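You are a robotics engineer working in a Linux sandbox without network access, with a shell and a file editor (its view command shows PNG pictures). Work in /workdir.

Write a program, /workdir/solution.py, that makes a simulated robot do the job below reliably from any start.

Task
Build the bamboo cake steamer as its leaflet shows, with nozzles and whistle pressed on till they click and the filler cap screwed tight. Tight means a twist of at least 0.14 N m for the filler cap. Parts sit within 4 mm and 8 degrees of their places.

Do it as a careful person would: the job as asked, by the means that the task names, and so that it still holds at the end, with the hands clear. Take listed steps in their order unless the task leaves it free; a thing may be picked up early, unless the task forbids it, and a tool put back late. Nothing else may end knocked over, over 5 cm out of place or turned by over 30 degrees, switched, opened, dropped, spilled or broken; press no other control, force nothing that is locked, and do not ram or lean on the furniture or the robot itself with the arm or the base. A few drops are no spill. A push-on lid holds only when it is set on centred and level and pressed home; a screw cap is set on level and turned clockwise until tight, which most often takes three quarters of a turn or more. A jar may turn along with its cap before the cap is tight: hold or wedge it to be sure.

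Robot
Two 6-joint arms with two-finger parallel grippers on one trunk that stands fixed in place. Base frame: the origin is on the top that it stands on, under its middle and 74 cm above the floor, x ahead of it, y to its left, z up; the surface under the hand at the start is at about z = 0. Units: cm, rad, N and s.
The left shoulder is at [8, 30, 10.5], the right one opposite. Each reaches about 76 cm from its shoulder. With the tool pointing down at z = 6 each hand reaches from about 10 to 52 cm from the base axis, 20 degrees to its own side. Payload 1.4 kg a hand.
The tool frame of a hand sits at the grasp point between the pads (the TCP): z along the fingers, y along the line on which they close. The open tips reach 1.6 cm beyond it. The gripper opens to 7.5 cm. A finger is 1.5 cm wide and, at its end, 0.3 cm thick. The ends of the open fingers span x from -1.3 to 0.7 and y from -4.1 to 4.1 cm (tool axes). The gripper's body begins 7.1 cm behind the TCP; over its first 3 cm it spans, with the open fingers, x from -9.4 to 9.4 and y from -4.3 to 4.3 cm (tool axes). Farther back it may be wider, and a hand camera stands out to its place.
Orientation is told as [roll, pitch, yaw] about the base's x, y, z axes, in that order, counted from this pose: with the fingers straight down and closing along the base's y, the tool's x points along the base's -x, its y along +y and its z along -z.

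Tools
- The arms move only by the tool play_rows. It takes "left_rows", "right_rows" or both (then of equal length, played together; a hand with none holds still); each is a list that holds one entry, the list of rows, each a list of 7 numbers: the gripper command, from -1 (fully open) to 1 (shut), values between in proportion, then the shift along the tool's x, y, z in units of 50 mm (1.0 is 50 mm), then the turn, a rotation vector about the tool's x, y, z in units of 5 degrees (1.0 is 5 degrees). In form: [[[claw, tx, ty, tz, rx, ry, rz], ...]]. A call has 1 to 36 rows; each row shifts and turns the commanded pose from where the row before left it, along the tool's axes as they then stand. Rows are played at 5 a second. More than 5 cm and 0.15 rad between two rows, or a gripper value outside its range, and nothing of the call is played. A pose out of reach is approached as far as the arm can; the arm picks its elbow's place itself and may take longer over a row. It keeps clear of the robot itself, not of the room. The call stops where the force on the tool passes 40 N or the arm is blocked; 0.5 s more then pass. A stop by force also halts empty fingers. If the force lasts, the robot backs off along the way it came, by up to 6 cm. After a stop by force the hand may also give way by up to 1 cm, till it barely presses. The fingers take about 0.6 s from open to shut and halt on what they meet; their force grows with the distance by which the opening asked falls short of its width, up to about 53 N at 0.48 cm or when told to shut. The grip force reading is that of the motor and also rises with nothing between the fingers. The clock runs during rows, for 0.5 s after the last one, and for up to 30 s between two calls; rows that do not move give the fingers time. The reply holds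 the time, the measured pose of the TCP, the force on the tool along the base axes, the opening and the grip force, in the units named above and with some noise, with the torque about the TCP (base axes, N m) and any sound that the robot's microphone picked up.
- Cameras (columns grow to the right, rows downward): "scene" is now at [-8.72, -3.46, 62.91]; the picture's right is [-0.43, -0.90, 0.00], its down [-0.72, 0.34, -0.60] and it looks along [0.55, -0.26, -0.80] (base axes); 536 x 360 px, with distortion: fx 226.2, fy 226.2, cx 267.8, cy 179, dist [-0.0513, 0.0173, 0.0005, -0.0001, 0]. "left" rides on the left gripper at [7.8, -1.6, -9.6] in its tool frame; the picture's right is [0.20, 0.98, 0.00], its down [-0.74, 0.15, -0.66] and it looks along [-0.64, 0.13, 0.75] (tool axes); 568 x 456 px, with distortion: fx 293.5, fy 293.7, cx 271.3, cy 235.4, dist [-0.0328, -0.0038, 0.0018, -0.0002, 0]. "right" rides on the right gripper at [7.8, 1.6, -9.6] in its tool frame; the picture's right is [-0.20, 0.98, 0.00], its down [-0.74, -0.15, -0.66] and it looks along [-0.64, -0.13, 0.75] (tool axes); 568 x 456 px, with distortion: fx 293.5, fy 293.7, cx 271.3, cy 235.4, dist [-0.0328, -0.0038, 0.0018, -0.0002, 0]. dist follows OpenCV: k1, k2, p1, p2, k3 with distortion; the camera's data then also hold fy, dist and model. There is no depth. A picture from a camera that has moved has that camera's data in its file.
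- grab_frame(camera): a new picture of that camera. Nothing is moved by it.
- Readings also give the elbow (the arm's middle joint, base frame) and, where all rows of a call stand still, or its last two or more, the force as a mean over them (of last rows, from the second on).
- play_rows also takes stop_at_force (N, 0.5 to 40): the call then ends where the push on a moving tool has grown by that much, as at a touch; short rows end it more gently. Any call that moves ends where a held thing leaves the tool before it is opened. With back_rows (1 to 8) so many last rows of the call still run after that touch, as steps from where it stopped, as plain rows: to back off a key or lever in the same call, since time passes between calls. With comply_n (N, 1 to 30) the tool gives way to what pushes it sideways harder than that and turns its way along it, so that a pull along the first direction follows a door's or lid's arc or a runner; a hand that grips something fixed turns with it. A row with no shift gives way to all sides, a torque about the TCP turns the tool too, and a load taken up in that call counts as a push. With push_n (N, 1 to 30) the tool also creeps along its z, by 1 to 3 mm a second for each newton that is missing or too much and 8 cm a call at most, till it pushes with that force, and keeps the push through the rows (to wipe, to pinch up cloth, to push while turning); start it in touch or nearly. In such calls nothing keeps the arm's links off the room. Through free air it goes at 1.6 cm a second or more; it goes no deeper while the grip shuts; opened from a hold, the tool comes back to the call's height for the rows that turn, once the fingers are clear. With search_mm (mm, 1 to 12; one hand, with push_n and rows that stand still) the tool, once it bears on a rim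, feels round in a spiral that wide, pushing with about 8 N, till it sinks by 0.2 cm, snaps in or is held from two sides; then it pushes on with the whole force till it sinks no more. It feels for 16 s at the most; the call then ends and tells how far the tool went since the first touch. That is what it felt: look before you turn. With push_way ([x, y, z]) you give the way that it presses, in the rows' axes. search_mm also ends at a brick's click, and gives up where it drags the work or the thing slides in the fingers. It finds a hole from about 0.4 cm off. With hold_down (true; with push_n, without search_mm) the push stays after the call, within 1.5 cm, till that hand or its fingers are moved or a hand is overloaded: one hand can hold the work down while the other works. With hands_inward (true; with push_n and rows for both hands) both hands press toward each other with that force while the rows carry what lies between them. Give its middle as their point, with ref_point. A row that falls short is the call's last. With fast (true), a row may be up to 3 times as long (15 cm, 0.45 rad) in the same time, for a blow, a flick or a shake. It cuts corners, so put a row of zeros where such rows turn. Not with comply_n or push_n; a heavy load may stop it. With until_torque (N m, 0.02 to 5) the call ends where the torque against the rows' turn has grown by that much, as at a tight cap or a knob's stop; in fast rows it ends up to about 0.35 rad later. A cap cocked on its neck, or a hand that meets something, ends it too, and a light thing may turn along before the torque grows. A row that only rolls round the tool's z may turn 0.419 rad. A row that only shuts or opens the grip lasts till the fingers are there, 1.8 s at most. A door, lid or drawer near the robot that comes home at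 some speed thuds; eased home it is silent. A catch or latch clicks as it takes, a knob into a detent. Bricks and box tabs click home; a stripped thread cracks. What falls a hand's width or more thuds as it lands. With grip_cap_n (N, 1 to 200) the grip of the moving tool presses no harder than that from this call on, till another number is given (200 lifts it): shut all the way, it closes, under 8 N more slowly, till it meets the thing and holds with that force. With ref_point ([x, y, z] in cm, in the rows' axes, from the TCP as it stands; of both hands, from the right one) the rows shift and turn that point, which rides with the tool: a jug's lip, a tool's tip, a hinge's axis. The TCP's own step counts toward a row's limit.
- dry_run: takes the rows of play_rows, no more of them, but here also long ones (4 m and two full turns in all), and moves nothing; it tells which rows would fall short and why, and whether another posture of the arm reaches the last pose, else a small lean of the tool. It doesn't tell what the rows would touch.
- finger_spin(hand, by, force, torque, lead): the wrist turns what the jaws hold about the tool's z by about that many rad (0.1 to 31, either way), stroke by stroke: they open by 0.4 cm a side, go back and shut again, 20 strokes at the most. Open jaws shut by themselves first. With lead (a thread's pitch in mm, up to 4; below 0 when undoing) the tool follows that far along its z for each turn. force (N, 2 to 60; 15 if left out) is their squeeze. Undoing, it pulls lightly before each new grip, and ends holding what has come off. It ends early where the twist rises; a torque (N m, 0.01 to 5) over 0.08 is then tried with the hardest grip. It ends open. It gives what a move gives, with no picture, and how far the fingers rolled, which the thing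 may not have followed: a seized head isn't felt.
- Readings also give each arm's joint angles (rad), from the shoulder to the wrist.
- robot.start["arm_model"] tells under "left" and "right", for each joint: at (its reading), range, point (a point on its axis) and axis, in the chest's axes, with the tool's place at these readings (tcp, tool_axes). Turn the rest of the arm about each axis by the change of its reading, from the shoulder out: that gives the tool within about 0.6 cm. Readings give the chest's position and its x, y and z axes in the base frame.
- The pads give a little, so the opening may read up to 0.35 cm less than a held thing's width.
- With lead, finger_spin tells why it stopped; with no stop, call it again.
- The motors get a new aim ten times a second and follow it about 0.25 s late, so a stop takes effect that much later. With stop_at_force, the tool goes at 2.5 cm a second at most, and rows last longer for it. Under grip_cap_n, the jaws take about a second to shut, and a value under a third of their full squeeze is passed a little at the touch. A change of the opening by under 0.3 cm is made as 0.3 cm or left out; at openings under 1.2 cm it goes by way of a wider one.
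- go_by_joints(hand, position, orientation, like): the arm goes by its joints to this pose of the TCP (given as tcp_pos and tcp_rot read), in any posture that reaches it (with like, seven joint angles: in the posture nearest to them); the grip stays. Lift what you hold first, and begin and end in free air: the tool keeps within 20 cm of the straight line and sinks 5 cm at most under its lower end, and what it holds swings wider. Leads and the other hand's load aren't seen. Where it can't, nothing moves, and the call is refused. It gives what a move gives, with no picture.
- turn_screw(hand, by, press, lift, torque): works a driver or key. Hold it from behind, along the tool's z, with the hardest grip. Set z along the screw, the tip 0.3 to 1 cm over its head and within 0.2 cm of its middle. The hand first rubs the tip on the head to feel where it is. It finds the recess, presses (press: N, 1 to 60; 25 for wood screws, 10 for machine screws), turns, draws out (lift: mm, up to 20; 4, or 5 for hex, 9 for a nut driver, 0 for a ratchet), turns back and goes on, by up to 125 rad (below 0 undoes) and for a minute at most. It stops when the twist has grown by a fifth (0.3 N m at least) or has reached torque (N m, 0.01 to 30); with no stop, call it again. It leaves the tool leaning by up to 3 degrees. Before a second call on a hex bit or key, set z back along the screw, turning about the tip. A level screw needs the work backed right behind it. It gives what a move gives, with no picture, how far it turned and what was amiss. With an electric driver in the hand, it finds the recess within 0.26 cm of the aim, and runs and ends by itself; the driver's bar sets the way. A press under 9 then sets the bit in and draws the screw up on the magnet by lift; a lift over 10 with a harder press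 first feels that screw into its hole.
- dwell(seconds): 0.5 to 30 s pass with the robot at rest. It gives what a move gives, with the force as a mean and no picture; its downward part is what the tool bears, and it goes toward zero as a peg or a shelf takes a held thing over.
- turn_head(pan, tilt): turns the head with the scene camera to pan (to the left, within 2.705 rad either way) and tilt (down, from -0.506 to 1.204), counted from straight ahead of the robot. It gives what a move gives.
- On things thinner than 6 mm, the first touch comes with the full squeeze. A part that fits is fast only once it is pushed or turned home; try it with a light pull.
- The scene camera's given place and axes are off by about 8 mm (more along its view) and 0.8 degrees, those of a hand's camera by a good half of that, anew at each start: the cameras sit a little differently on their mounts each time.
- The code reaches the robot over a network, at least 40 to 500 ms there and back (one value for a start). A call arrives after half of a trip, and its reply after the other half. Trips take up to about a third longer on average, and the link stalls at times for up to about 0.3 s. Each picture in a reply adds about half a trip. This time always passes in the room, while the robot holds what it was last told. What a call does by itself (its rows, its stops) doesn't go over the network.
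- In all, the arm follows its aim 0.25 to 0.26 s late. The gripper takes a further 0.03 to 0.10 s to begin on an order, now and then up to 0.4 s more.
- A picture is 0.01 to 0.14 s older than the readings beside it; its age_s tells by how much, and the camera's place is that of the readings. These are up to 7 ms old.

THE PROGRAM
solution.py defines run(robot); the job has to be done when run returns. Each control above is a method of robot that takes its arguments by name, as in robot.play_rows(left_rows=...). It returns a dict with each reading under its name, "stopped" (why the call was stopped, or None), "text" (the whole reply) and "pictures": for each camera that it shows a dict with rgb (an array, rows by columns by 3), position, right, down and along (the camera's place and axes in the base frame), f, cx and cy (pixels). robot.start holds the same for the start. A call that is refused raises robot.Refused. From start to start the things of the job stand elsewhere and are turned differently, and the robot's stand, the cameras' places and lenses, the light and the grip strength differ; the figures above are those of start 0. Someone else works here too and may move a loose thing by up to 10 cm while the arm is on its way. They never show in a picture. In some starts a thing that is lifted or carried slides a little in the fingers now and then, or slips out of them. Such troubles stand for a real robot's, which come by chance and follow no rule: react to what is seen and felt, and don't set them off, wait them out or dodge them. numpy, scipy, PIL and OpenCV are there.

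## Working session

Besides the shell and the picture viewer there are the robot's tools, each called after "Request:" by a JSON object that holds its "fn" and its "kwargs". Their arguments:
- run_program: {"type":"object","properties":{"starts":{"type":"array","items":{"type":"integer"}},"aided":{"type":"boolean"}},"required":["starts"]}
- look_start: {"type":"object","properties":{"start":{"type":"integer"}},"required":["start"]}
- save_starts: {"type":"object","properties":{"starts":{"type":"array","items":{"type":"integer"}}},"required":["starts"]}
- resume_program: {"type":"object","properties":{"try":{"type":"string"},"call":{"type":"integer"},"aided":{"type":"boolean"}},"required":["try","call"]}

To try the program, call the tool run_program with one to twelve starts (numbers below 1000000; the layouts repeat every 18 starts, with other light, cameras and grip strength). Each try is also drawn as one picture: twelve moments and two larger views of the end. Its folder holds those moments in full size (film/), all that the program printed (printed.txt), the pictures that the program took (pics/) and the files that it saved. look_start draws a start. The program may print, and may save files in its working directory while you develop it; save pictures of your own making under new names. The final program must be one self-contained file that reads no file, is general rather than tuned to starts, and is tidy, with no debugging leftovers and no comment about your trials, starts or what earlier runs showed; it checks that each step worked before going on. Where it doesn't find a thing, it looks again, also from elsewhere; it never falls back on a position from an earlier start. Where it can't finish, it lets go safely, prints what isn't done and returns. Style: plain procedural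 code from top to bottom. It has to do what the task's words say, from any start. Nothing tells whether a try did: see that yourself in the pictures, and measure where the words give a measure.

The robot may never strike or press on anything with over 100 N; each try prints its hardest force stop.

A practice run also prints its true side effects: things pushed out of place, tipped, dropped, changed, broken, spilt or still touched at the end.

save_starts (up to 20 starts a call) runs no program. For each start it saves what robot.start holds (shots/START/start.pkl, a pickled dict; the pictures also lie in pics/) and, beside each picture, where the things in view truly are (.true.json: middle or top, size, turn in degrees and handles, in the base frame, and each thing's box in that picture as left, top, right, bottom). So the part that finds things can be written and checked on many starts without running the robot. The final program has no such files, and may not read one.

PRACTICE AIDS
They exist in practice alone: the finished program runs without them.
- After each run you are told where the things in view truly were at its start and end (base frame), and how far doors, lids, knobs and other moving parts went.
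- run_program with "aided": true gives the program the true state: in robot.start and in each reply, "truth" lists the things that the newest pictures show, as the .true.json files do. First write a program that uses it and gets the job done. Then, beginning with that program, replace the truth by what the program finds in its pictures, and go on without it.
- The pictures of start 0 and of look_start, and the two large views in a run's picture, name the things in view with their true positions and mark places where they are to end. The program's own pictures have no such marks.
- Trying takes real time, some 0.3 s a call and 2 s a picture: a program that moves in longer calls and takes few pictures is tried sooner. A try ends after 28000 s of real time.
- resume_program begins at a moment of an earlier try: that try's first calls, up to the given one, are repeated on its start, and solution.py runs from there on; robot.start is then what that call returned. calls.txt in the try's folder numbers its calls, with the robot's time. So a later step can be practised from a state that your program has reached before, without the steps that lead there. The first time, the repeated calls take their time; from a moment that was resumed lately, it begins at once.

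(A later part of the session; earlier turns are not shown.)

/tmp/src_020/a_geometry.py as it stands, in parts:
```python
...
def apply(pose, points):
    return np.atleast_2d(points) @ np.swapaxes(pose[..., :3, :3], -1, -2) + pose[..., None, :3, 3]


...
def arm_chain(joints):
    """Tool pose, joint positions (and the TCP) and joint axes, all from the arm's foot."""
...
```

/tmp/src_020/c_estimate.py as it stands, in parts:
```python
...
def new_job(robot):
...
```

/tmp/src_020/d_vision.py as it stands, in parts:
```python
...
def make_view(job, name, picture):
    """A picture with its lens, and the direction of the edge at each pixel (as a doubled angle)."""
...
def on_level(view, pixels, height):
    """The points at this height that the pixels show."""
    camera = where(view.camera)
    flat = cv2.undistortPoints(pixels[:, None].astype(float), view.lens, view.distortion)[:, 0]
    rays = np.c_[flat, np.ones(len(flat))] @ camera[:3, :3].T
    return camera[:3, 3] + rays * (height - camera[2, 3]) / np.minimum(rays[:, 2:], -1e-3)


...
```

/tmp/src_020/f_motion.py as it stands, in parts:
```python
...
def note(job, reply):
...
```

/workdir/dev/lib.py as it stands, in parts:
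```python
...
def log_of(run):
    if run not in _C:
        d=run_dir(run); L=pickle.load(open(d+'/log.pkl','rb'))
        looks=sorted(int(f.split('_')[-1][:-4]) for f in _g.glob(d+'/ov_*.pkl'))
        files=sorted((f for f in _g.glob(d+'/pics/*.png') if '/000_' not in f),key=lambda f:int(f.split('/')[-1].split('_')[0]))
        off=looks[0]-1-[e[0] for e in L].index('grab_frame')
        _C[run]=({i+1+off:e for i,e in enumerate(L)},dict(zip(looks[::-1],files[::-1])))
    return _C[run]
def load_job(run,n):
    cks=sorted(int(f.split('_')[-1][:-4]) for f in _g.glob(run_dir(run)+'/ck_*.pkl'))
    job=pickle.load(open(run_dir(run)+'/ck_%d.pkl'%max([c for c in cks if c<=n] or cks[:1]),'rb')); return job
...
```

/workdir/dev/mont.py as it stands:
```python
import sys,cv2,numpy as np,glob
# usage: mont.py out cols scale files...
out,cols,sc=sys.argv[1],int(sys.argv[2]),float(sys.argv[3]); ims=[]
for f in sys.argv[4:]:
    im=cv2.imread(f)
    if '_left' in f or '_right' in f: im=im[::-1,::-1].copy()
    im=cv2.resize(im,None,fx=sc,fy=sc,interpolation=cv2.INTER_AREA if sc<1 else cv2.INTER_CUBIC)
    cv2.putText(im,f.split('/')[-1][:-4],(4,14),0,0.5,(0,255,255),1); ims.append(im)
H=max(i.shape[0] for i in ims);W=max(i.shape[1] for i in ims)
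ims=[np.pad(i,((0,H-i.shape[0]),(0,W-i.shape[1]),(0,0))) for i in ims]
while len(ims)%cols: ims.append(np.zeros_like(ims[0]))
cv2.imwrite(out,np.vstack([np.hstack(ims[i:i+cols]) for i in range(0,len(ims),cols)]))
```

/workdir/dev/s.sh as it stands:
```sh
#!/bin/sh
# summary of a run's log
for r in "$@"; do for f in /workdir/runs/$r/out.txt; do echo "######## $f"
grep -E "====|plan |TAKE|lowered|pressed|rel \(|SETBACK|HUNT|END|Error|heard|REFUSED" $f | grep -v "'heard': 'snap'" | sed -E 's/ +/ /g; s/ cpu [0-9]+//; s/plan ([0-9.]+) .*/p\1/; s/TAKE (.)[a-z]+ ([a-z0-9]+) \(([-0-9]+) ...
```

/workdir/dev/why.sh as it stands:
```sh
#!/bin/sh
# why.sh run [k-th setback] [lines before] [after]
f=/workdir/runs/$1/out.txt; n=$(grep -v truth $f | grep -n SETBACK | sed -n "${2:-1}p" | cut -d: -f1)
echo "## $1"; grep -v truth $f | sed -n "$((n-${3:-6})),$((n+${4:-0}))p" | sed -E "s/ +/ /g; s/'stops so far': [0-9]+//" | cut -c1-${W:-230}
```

```bash
cd /workdir && f(){ W=${5:-260} dev/why.sh 020_start$1 $2 $3 ${4:-0} | grep -v "^ trail"; }; f 41 1 4; f 41 2 3; f 41 3 4; f 52 1 4;  f 52 3 4; f 50 2 14; dev/s.sh 020_start40 020_start48 020_start50 | grep -E "not go home" | sed -E 's/ \[[^]]*\]//g; s/lowered/L/g; s/pressed/p/g; s/\{.search_mm.: 7\}/S/g' | cut -c1-500; f 40 3 12
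```

```text
## 020_start41
 LINE UP
 #242 t548 play l n24 [17.36, -17.17, 19.03] F [0.3, -1.1, 0.3] M [-0.01, 0.0, 0.0] o 0.0 g 44.6 stopped in row 6 (left hand): the held thing left the tool 
 SETBACK the arm was stopped on its way
## 020_start41
 #249 t576 play l n20 [1.69, -11.77, 7.63] F [0.0, -0.3, 0.9] M [0.0, -0.02, 0.03] o 7.48 g 0.1 
 #250 LOOK left cup20:22/10 cup20:38/6 ?cup20:37 lost: ['cup20']
 SETBACK things have changed round the cup
## 020_start41
 plan 1.2 (30.35 19.81 9.99 y-93 l0.7)
 TAKE left cup20 (1.31 -12.46 -0.00 y-0 l0.0) grip (1.16 -12.28 3.17 y-50 l165.0)
 #282 t683 play l n19 [1.05, -12.76, 14.09] F [0.3, -1.1, 0.6] M [0.01, -0.01, -0.03] o 7.48 g 0.0 {'left hand out of reach, approached as far as the arm can': "row 9 (row 9: the arm would meet the robot's body; short by 0.4 cm and 0.105 rad)"}
 SETBACK the arm was stopped on its way
## 020_start52
 plan 4.5 (26.52 20.58 8.27 y-93 l0.1)
 TAKE left noz7 (-0.27 -15.25 0.00 y0 l0.0) grip (-0.35 -15.03 3.37 y-70 l165.0)
 #168 t404 play l n19 [4.78, -12.77, 11.13] F [-0.5, 1.1, 0.3] M [-0.01, 0.01, -0.01] o 4.14 g 0.3 {'left hand out of reach, approached as far as the arm can': "row 14 (row 14: the arm would meet the robot's body; short by 0.9 cm and 0.0 rad)"}
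 SETBACK the arm was stopped on its way
## 020_start52
 #391 t862 play r n17 [40.89, -30.65, 26.93] F [-0.6, 0.5, 0.5] M [0.02, -0.02, 0.01] o 7.5 g 0.0 
 #392 t868 play l n36 [50.11, 50.31, 25.99] F [0.6, -0.2, 1.1] M [-0.01, 0.04, -0.05] o 4.05 g 0.0 stopped in row 23 (left hand): the arm was blocked {'the left forearm leant on something, up to 26 N': '', }
 SETBACK the arm was stopped on its way
## 020_start50
 #498 LOOK left dec1:81/0 cup20:89/2 cup16:84/0 cup8:80/1 tub9:80/0 cup12:73/1 tub17:81/0 tub13:82/0 cap2:42/0 cap2:43/0 rod3:68/0 whi4:66/0 lost: []
 rel (-0.13 0.01 1.90 y-100 l0.7)
==== FIT tube call 498 cpu 50
 plan 56.6 None
 TAKE left tub5 (42.63 20.54 -0.01 y-0 l0.0) grip (42.47 20.52 5.78 y10 l170.0)
 #499 t908 play l n13 [39.81, 20.28, 9.74] F [0.0, 0.3, 8.2] M [0.21, 0.07, -0.01] o 6.42 g 0.0 
 #500 LOOK left dec1:78/3 rod3:71/4 cap2:70/0 tub5:86/2 lost: []
 #501 t910 play l n5 [39.65, 20.48, 9.69] F [-0.7, -1.6, 9.9] M [0.28, 0.03, 0.02] o 6.42 g 0.0 stopped in row 4 (left hand): the force on the tool passed its limit at 52 N (the readings are from after the stop) {'stops so far': '1, the hardest at 52 N'}
 #502 t911 play l n3 [39.66, 20.48, 9.72] F [0.5, -1.0, 8.3] M [0.22, 0.06, 0.01] o 6.42 g 0.1 {'stops so far': '1, the hardest at 52 N'}
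 #503 t912 play l n2 [39.6, 20.36, 9.68] F [1.3, -1.7, 15.4] M [0.43, 0.11, 0.0] o 6.42 g 0.0 {'stops so far': '1, the hardest at 52 N'}
 SETBACK the fingers did not get round the tube
nozzle call 177| p5.8| r noz19 (18,-35) t165| L 1.28| p 10 S 1.00 | L 1.14| p 10 S 0.85 | L 1.07| p 10 S 0.72 | SETBACK the nozzle does not go home|L -0.08|rel (19.05 -35.55 0.38 y10 l0.2)
whistle call 43| p1.0| r whi4 (47,-18) t160| L 1.00| p 10 S 0.93 | L 1.00| p 10 S 0.91 | L 1.01| p 10 S 0.55 | SETBACK the whistle does not go home|L 0.11|rel (47.51 -18.20 0.41 y1 l0.1)
==== deck call 25| p17.0| l dec1 (22,51) t160| L 1.30| p 5 1.31 | L 1.34| p 5 1.32 | L 1.30| p 5 1.28 | L 1.24| p 5 1.25 | L 1.29| p 5 1.25 | L 1.21| p 5 1.20 | L 1.36| p 5 1.35 | L 1.35| p 5 1.35 | L 1.35| p 5 1.34 | L 1.34| p 5 1.33 | L 1.33| p 5 1.34 | L 1.34| p 5 1.35 | L 1.45| p 5 1.44 | L 1.40| p 5 1.43 | L 1.32| p 5 1.32 | L 1.38| p 5 1.35 | L 1.40| p 5 1.40 | L 1.53| p 5 1.54 | SETBACK the deck does not go home|L 0.03|rel (22.67 51.92 0.43 y-85 l0.0)
## 020_start40
 #269 t614 play l n36 [43.7, -1.79, 18.48] F [0.6, -0.8, 0.1] M [-0.01, 0.01, 0.0] o 4.19 g 0.1 
 #270 t618 play l n15 [13.32, -20.74, 8.86] F [0.1, 0.3, -0.6] M [0.04, -0.03, 0.0] o 4.19 g 0.1 
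 #271 LOOK left cup16:78/2 cup8:73/0 cup20:68/0 sto6:67/1 noz15:63/0 sto18:56/0 lost: []
 #272 t620 play l n5 [13.24, -21.8, 6.66] F [-1.6, 1.5, -0.4] M [0.01, 0.0, 0.0] o 4.19 g 0.1 {'left hand out of reach, approached as far as the arm can': "row 3 (row 3: the arm would meet the robot's body; short by 0.7 cm and 0.0 rad)"}
 #273 t621 play l n3 [13.23, -21.8, 6.68] F [-0.3, 1.5, 0.1] M [-0.03, -0.04, 0.04] o 4.19 g 0.0 {'left hand out of reach, approached as far as the arm can': "row 1 (row 1: the arm would meet the robot's body; short by 0.9 cm and 0.0 rad)"}
 #274 t622 play l n3 [13.23, -21.81, 6.68] F [-0.1, 0.8, 0.3] M [0.01, -0.02, 0.02] o 4.19 g 0.1 
 #275 t623 play l n4 [13.59, -20.59, 8.74] F [-0.8, 0.3, -0.2] M [0.0, 0.01, -0.01] o 4.19 g 0.1 
 SETBACK the fingers did not get round the nozzle
```

```bash
cd /workdir && OUT=/tmp/o1.png python3 dev/ov.py 020_start41 1 0.8 250; OUT=/tmp/o2.png python3 dev/ov.py 020_start50 1 0.8 500; n=$(grep -B8 -m1 "LOWER" runs/020_start50/out.txt | grep -oE "#[0-9]+ LOOK" | tail -1 | tr -dc 0-9); grep -B12 -m1 "LOWER" runs/020_start50/out.txt | grep -A1 LOOK | cut -c1-200; grep -A12 -m1 "LOWER" runs/020_start50/out.txt | grep -v trail | cut -c1-150 | head -5; OUT=/tmp/o3.png python3 dev/ov.py 020_start50 1 0.8 $n; python3 -c "
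import cv2,numpy as np
cv2.imwrite('v/a.png',np.hstack([cv2.imread('/tmp/o%d.png'%s) for s in (1,2,3)]))"; grep -B3 "#392 t868" runs/020_start52/out.txt | head -2| cut -c1-200; grep -E "LOOK (scene|left)" runs/020_start50/out.txt | grep -oE "^ *#[0-9]+ LOOK .|.boi0:[^ ]*( [0-9.]+ )?" | head -32 | paste -sd' '
```

```text
  #36 LOOK left dec1:62/1 lost: []
     truth boi0 d[0.61 0.66 0.  ] z[0.0, 8.0] T0; dec1 d[2.43 0.15 0.69] z[8.1, 14.1] T3
--
  #38 LOOK left dec1:61/0 lost: []
     truth boi0 d[0.61 0.66 0.  ] z[0.0, 8.0] T0; dec1 d[2.45 0.15 0.62] z[7.6, 12.9] T2
 LOWER
  #39 t100 play l n2  [28.39, 23.38, 11.48] F [-0.3, -0.3, -1.3] M [-0.04, 0.18, -0.05] o 2.68 g 53.0  
  #40 t102 play l n8 {'stop_at_force': 4} [28.33, 23.33, 11.43] F [-0.3, 0.4, -2.8] M [0.02, 0.04, -0.02] o 2.68 g 52.9 stopped in row 2 (left hand): 
 lowered 1.30 [-0.09 -0.09]
 PRESS
 TAKE left sto6 (35.19 -18.86 0.40 y-1 l0.0) grip (34.94 -18.41 3.79 y-61 l145.0)
  #391 t862 play r n17  [40.89, -30.65, 26.93] F [-0.6, 0.5, 0.5] M [0.02, -0.02, 0.01] o 7.5 g 0.0  
#4 LOOK s +boi0:88(23.60 17.85  #6 LOOK l #8 LOOK l #10 LOOK l #12 LOOK l #14 LOOK l   #28 LOOK l  #33 LOOK s  boi0:18/31 +boi0:83(31.62 22.86    #36 LOOK l   #38 LOOK l   #81 LOOK l   #83 LOOK l   #126 LOOK l   #128 LOOK l  #168 LOOK l  #170 LOOK l  #177 LOOK l #179 LOOK s  boi0:83/0   #181 LOOK l  #186 LOOK s  boi0:83/0   #188 LOOK l   #190 LOOK l   #192 LOOK l   #199 LOOK l   #226 LOOK l   #231 LOOK l   #233 LOOK l
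```

View /workdir/v/a.png

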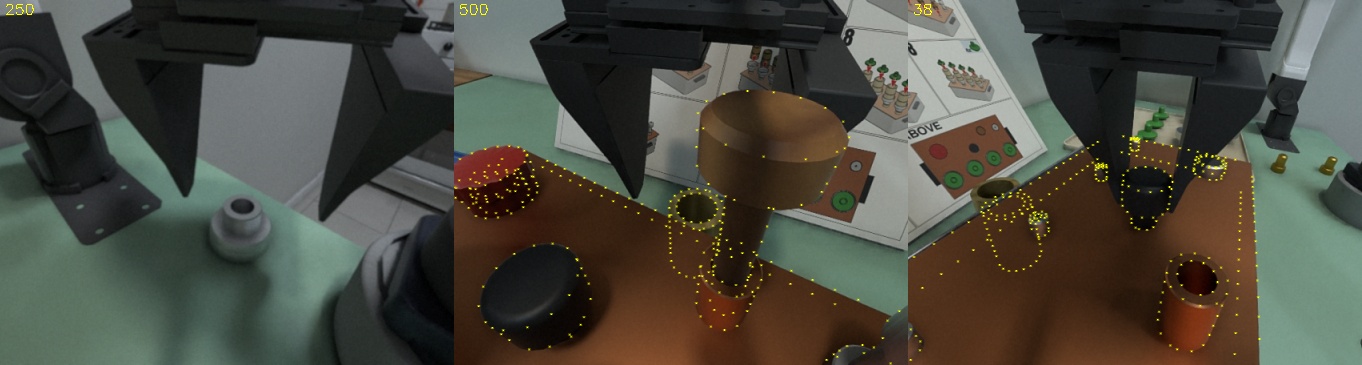

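```bash
cd /workdir
cp solution.py /tmp/sol_020.py; cat > solution.py <<'E'
def run(robot):
    for pan, tilt in ((0.7, 0.25), (-0.3, 0.25), (1.5, 0.4)):
        robot.turn_head(pan=pan, tilt=tilt)
        robot.grab_frame(camera="scene")
E
```

```text
(no output)
```

Request:
{"fn": "run_program", "kwargs": {"starts": [52]}}

```text
start 52: the program ran to its end; ended at 7 s after 6 calls; force stops 0; side effects: none; picture: runs/021_start52/film.png
truly, at the start (base frame, cm): steamer boiler middle [30.1, 17.3, 4.0], turned -91.0 degrees; steam deck middle [16.4, 52.0, 2.6], turned -90.0 degrees; sieve cup middle [9.7, -1.4, 1.6], turned -84.0 degrees; bamboo tube middle [31.4, 62.8, 3.5], turned -90.0 degrees; tube stopper middle [35.3, -4.2, 2.0], turned -90.0 degrees; sieve cup middle [19.9, -10.6, 2.0], turned -118.0 degrees; bamboo tube middle [31.4, 55.6, 3.5], turned -90.0 degrees; tube stopper middle [35.3, -11.4, 2.0], turned -90.0 degrees; sieve cup middle [23.9, -18.0, 2.0], turned -177.0 degrees; bamboo tube middle [31.4, 48.4, 3.5], turned -90.0 degrees; tube stopper middle [35.3, -18.6, 2.0], turned -90.0 degrees; sieve cup middle [27.3, -25.8, 2.0], turned -90.0 degrees; bamboo tube middle [44.6, 21.0, 3.1], turned -85.0 degrees; tube stopper middle [35.3, -25.8, 2.0], turned -90.0 degrees; push rod middle [43.1, -23.0, 4.5], turned -90.0 degrees; steam nozzle middle [7.7, -8.3, 1.6], turned -136.0 degrees
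truly, at the end (base frame, cm): steamer boiler middle [30.1, 17.3, 4.0], turned -91.0 degrees; steam deck middle [16.4, 52.0, 2.6], turned -90.0 degrees; bamboo tube middle [31.4, 62.8, 3.5], turned -90.0 degrees; bamboo tube middle [31.4, 55.6, 3.5], turned -90.0 degrees; tube stopper middle [35.3, -11.4, 2.0], turned -90.0 degrees; bamboo tube middle [31.4, 48.4, 3.5], turned -90.0 degrees; tube stopper middle [35.3, -18.6, 2.0], turned -90.0 degrees; bamboo tube middle [44.6, 21.0, 3.1], turned -85.0 degrees; tube stopper middle [35.3, -25.8, 2.0], turned -90.0 degrees; push rod middle [43.1, -23.0, 4.5], turned -90.0 degrees; filler cap middle [43.1, -5.0, 1.6], turned 90.0 degrees; steam whistle middle [43.1, -13.0, 3.0], turned 90.0 degrees; cream parts tray middle [31.8, -15.0, 1.4], turned -90.0 degrees; steamer leaflet middle [59.3, 17.0, 13.3], turned -90.0 degrees; blue parts tray middle [22.4, 52.0, 0.6], turned -90.0 degrees
```

```bash
cd /workdir && cp /tmp/sol_020.py solution.py; d=$(ls -d runs/* | tail -1); ls $d/pics; python3 dev/mont.py v/a.png 3 1 $(ls $d/pics/*scene.png | tail -3)
```

```text
000_left.json
000_left.png
000_right.json
000_right.png
000_scene.json
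000_scene.png
002_scene.json
002_scene.png
004_scene.json
004_scene.png
006_scene.json
006_scene.png
```

View /workdir/v/a.png

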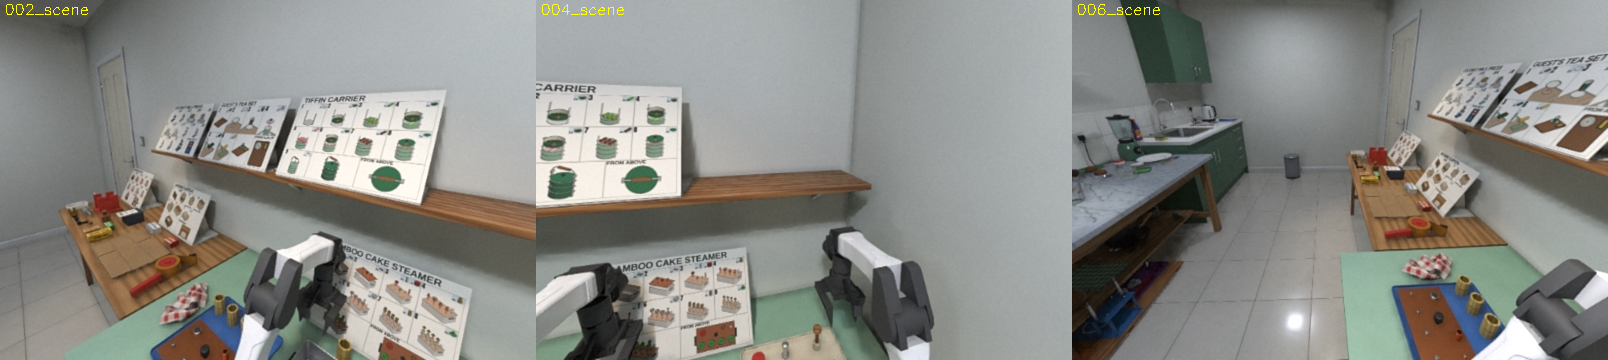

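```bash
cd /workdir && cat > /tmp/t.py <<'E'
import sys; sys.path.insert(0,'/workdir/dev')
from lib import *
st=pickle.load(open('shots/52/start.pkl','rb')); job=new_job(Record(start=st))
p=json.load(open('runs/021_start52/pics/004_scene.json')); p=p.get('camera',p); print({k:v for k,v in p.items() if k in('position','along','f','fx')})
p['f']=p.get('f',p.get('fx')); p['rgb']=cv2.imread('runs/021_start52/pics/004_scene.png')[...,::-1]
v=make_view(job,'scene',p)
print('bench back',on_level(v,np.array([[220,295],[278,288]]),0))
for h in (40,42,44,46,48): print(h,on_level(v,np.array([[314,171],[335,186],[200,196],[200,177]]),h)[:,:2].ravel())
L,F=log_of('020_start52'); job=load_job('020_start52',391); note(job,L[392][2]); arm=job.arms['left']
print(apply(arm.foot.pose, arm_chain(arm.joints + arm.wrist.errors[:6])[1]), job.floor.back)
E
python3 /tmp/t.py; grep -E "^ *#(4|6|8|10|12|14|17|19|21|23|25|28) LOOK" -A1 runs/020_start50/out.txt | grep -v "^--" | sed -E 's/\+[^b][^)]*\)//g; s/ z\[[^]]*\] T0//; s/ +/ /g' | paste -sd' ' | cut -c1-1500
```

```text
{'position': [-6.11, -3.07, 69.34], 'along': [0.9254, -0.2873, -0.247], 'f': 222.9}
bench back [[ 73.01  -6.81   0.  ]
 [ 69.82 -31.27   0.  ]]
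40 [114.53 -70.61  81.44 -63.78  85.05  -2.14 119.29  -2.6 ]
42 [106.31 -66.01  75.47 -59.64  78.83  -2.2  110.74  -2.63]
44 [ 98.09 -61.4   69.5  -55.5   72.62  -2.27 102.19  -2.66]
46 [ 89.86 -56.8   63.53 -51.36  66.4   -2.33  93.64  -2.69]
48 [ 81.64 -52.2   57.57 -47.22  60.19  -2.39  85.1   -2.73]
[[ 7.62 30.27 -0.2 ]
 [ 9.26 31.06 10.33]
 [19.54 35.81 34.18]
 [39.45 44.85 46.76]
 [43.83 46.8  41.13]
 [43.83 46.8  41.13]
 [50.71 49.63 25.62]] 54.0
#4 LOOK scene +boi0:88(23.60 17.85 -0.00 y84 l0.0) lost: []  truth boi0 d[ 0.34 1.11 -0. ] #6 LOOK left rec[0, np.float64(2.5), np.float64(1.6)] lost: []  truth boi0 d[ 0.24 0.82 -0. ] #8 LOOK left rec[0, np.float64(3.9), np.float64(2.9), np.float64(3.0), np.float64(3.0)] lost: []  truth boi0 d[ 0.32 0.84 -0. ] #10 LOOK left rec[0, np.float64(-2.5)] lost: []  truth boi0 d[-7.38 -4.46 -0. ] #12 LOOK left rec[0] lost: []  truth boi0 d[-7.38 -4.46 -0. ] #14 LOOK left rec[0] lost: []  truth boi0 d[-7.38 -4.46 -0. ] #17 LOOK right rec[0, np.float64(0.3), np.float64(5.9), np.float64(6.0), np.float64(6.0), np.float64(5.9), np.float64(6.0), np.float64(5.9), np.float64(5.7)] lost: []  truth boi0 d[-7.28 -4.6 0. ] #19 LOOK right rec[0, np.float64(5.9), np.float64(6.0), np.float64(6.0), np.float64(6.0), np.float64(6.0), np.float64(6.0), np.float64(6.0), np.float64(5.9)] lost: []  truth boi0 d[-7.26 -4.58 0. ] #21 LOOK right rec[0, np.float64(-0.1)] lost: []  truth boi0 d[-7.26 -4.58 0. ] #23 LOOK right rec[0, np.float64(-2.1)] lost: []  truth boi0 d[-7.26 -4.58 0. ] #25 LOOK right rec[0, np.float64(-1.1)] lost: []  truth boi0 d[-7.26 -4.58 0. ]  #28 LOOK left dec1:73/4 tub13:87/1 tub17:81/1 lost: []  truth boi0 d[-7.18 -4.56 0. ]
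```

```bash
cd /workdir && g(){ awk "/FIT $2 call $3 /{p=1} p{print} /SETBACK/{if(p)exit}" runs/020_start$1/out.txt | grep -E "LOOK|truth|search_mm|lowered" | sed -E "s/ +/ /g; s/'the (left|right) tool went since the first touch'/went/; s/\{'push_n.: 10, 'search_mm.: 7\}//; s/ z\[[^]]*\]//g; s/ o [0-9.]+ g [0-9.]+//; s/ lost.*//" | tail -n +3 | cut -c1-170; }; g 40 nozzle 177; g 48 whistle 43 | grep -v truth; python3 dev/seats.py '020*' | cut -c1-700 | grep -v "^   [0-9]*[lr] L.*S0.* S.* S.* S.* S.* S"
```

```text
 #185 LOOK right dec1:78/2 cap2:56/0 noz19:58/6 noz7:69/2 noz11:59/3
 truth boi0 d[-0.88 -0.34 0. ] T0; noz7 d[-0.85 -0.23 -0.04] T1
 #187 LOOK right dec1:74/12 noz19:58/2 noz7:66/5 noz11:67/3
 truth boi0 d[-0.87 -0.34 0. ] T0; noz7 d[-0.84 -0.22 -0.03] T1
 #189 LOOK right dec1:76/2 noz19:59/4 noz7:67/2 noz11:70/7
 truth boi0 d[-0.87 -0.34 0. ] T0; noz7 d[-0.83 -0.22 -0.03] T1
 lowered 1.28 [ 0.06 -0.08]
 #194 t445 play r n10  [21.88, 7.03, 12.86] F [1.7, 1.0, 2.7] M [0.04, -0.1, -0.02] {went: [-0.49, -0.32, -0.17]}
 pressed 10 {'search_mm': 7} 1.00 [-0.59 -0.3 ] 
 #199 LOOK right dec1:78/3 noz19:65/1 noz7:68/1 noz11:61/2 whi4:65/0
 truth boi0 d[-0.87 -0.34 0. ] T0; noz7 d[-0.73 -0.13 -0.03] T1
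 #201 LOOK right dec1:72/7 noz19:59/0 noz7:65/1 noz11:68/3 whi4:70/1
 truth boi0 d[-0.87 -0.34 0. ] T0; noz7 d[-0.74 -0.13 -0.03] T1
 lowered 1.14 [-0.03 -0.13]
 #206 t475 play r n10  [21.69, 6.83, 12.82] F [1.6, 1.6, 2.5] M [0.01, -0.1, -0.05] {went: [-0.38, -0.26, -0.18]}
 pressed 10 {'search_mm': 7} 0.85 [-0.51 -0.24] 
 #211 LOOK right dec1:74/2 noz19:64/0 noz7:67/2 noz11:68/1 whi4:65/1
 truth boi0 d[-0.87 -0.34 0. ] T0; noz7 d[-0.64 -0.14 -0.03] T1
 #213 LOOK right dec1:72/2 noz19:62/0 noz7:66/2 noz11:64/2 whi4:62/3
 truth boi0 d[-0.87 -0.34 0. ] T0; noz7 d[-0.64 -0.14 -0.03] T1
 lowered 1.07 [-0.05 -0. ]
 #218 t504 play r n10  [21.67, 6.87, 12.74] F [3.4, 1.4, 4.7] M [0.03, -0.08, -0.05] {went: [-0.35, -0.22, -0.32]}
 pressed 10 {'search_mm': 7} 0.72 [-0.51 -0.08] 
 #52 LOOK right dec1:63/6 whi4:59/0 tub13:77/2 noz7:75/0
 #54 LOOK right dec1:64/2 whi4:61/0 tub13:77/0 noz7:73/0
 lowered 1.00 [0.1 0.03]
 #58 t141 play r n10  [20.18, 3.77, 14.6] F [3.1, -0.5, 8.8] M [0.01, -0.18, 0.0] {went: [-0.24, -0.19, 0.0]}
 pressed 10 {'search_mm': 7} 0.93 [-0.55 -0.13] 
 #63 LOOK right dec1:62/1 whi4:63/0 tub13:79/0 noz7:76/0
 #65 LOOK right dec1:64/1 whi4:63/0 tub13:77/0 noz7:73/0
 lowered 1.00 [-0.01 0.01]
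 #69 t171 play r n10  [20.05, 3.67, 14.62] F [3.0, -1.1, 8.7] M [0.0, -0.12, 0.03] {went: [-0.26, -0.18, 0.0]}
 pressed 10 {'search_mm': 7} 0.91 [-0.52 -0.05] 
 #74 LOOK right dec1:63/0 whi4:63/0 tub13:76/0 noz7:79/0
 #76 LOOK right dec1:62/0 whi4:60/0 tub13:78/0 noz7:67/0
 lowered 1.01 [-0.02 -0.08]
 #80 t200 play r n10  [19.78, 3.62, 14.32] F [3.6, 2.6, 1.9] M [0.07, -0.18, 0.02] {went: [-0.51, -0.08, -0.37]}
 pressed 10 {'search_mm': 7} 0.55 [-0.43 -0.03] 
dec 29
   l 9 final [-0.   -0.01] [0.04 0.05] height 0.15
   40l L0.5 p0.2 | 41l L0.5 p0.4 | 50l L1.3 p1.3 | 50l L1.3 p1.3 | 50l L1.3 p1.3 | 50l L1.2 p1.2 | 50l L1.3 p1.2 | 50l L1.2 p1.2 | 50l L1.4 p1.4 | 50l L1.4 p1.4 | 50l L1.4 p1.3 | 50l L1.3 p1.3 | 50l L1.3 p1.3 | 50l L1.3 p1.4 | 50l L1.4 p1.4 | 50l L1.4 p1.4 | 50l L1.3 p1.3 | 50l L1.4 p1.4 | 50l L1.4 p1.4 | 50l L1.5 p1.5 | 50l L0.5 p0.5
whi 17
   r 11 final [0.16 0.05] [0.22 0.09] height 0.01
cap 13
   l 5 final [0.07 0.03] [0.1  0.03] height 0.02
   r 6 final [0.01 0.06] [0.04 0.06] height 0.03
   40r L0.6 p0.5 | 40r L0.5 p0.1 p0.0 | 45r L0.7 p0.1 p0.1 | 48r L0.6 p0.5 | 48r L0.6 p0.0 p0.0
noz 50
   l 30 final [0.04 0.03] [0.07 0.07] height 0.09
   r 13 final [0.01 0.09] [0.1  0.06] height 0.01
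rod 10
   l 2 final [-0.  0.] [0.04 0.05] height 0.16
   r 8 final [-0.05 -0.  ] [0.05 0.04] height 0.2
   
cup 39
   l 22 final [ 0.01 -0.01] [0.03 0.05] height 0.02
   r 16 final [-0.    0.03] [0.05 0.05] height 0.04
   48r L1.6 p1.6
tub 35
   l 30 final [ 0.01 -0.02] [0.06 0.06] height 0.03
   r 1 final [0.1  0.03] [0. 0.] height 0.0
   38l L1.1 p0.0 | 47l L1.1 p0.9 | 47l L1.1 p0.9 | 47l L1.0 p0.9 | 47l L1.1 p1.1 | 47l L0.9 p0.0 | 48l L1.1 p-0.0 | 50l L0.9 p-0.0 | 53l L1.1 p-0.0
sto 28
   l 20 final [ 0.06 -0.01] [0.12 0.06] height 0.11
   r 8 final [ 0.02 -0.  ] [0.06 0.05] height 0.16
   
```

```bash
cd /workdir && wc -l src/* && ls dev
```

```text
  149 src/a_geometry.py
  170 src/b_shapes.py
  161 src/c_estimate.py
  267 src/d_vision.py
  243 src/e_search.py
  230 src/f_motion.py
  277 src/g_handling.py
  216 src/h_job.py
 1713 total
ba.pkl
ba.py
base0.py
bias.py
e1.py
e2.py
e3.py
ed.py
fake.py
fakeall.sh
lib.py
mont.py
ov.py
pre.sh
s.sh
seats.py
t1.py
t10.py
t11.py
t12.py
t2.py
t3.py
t4.py
t5.py
t6.py
t7.py
t8.py
t9.py
trace.py
vis0.py
why.sh
ws.py
x1.py
x2.py
```

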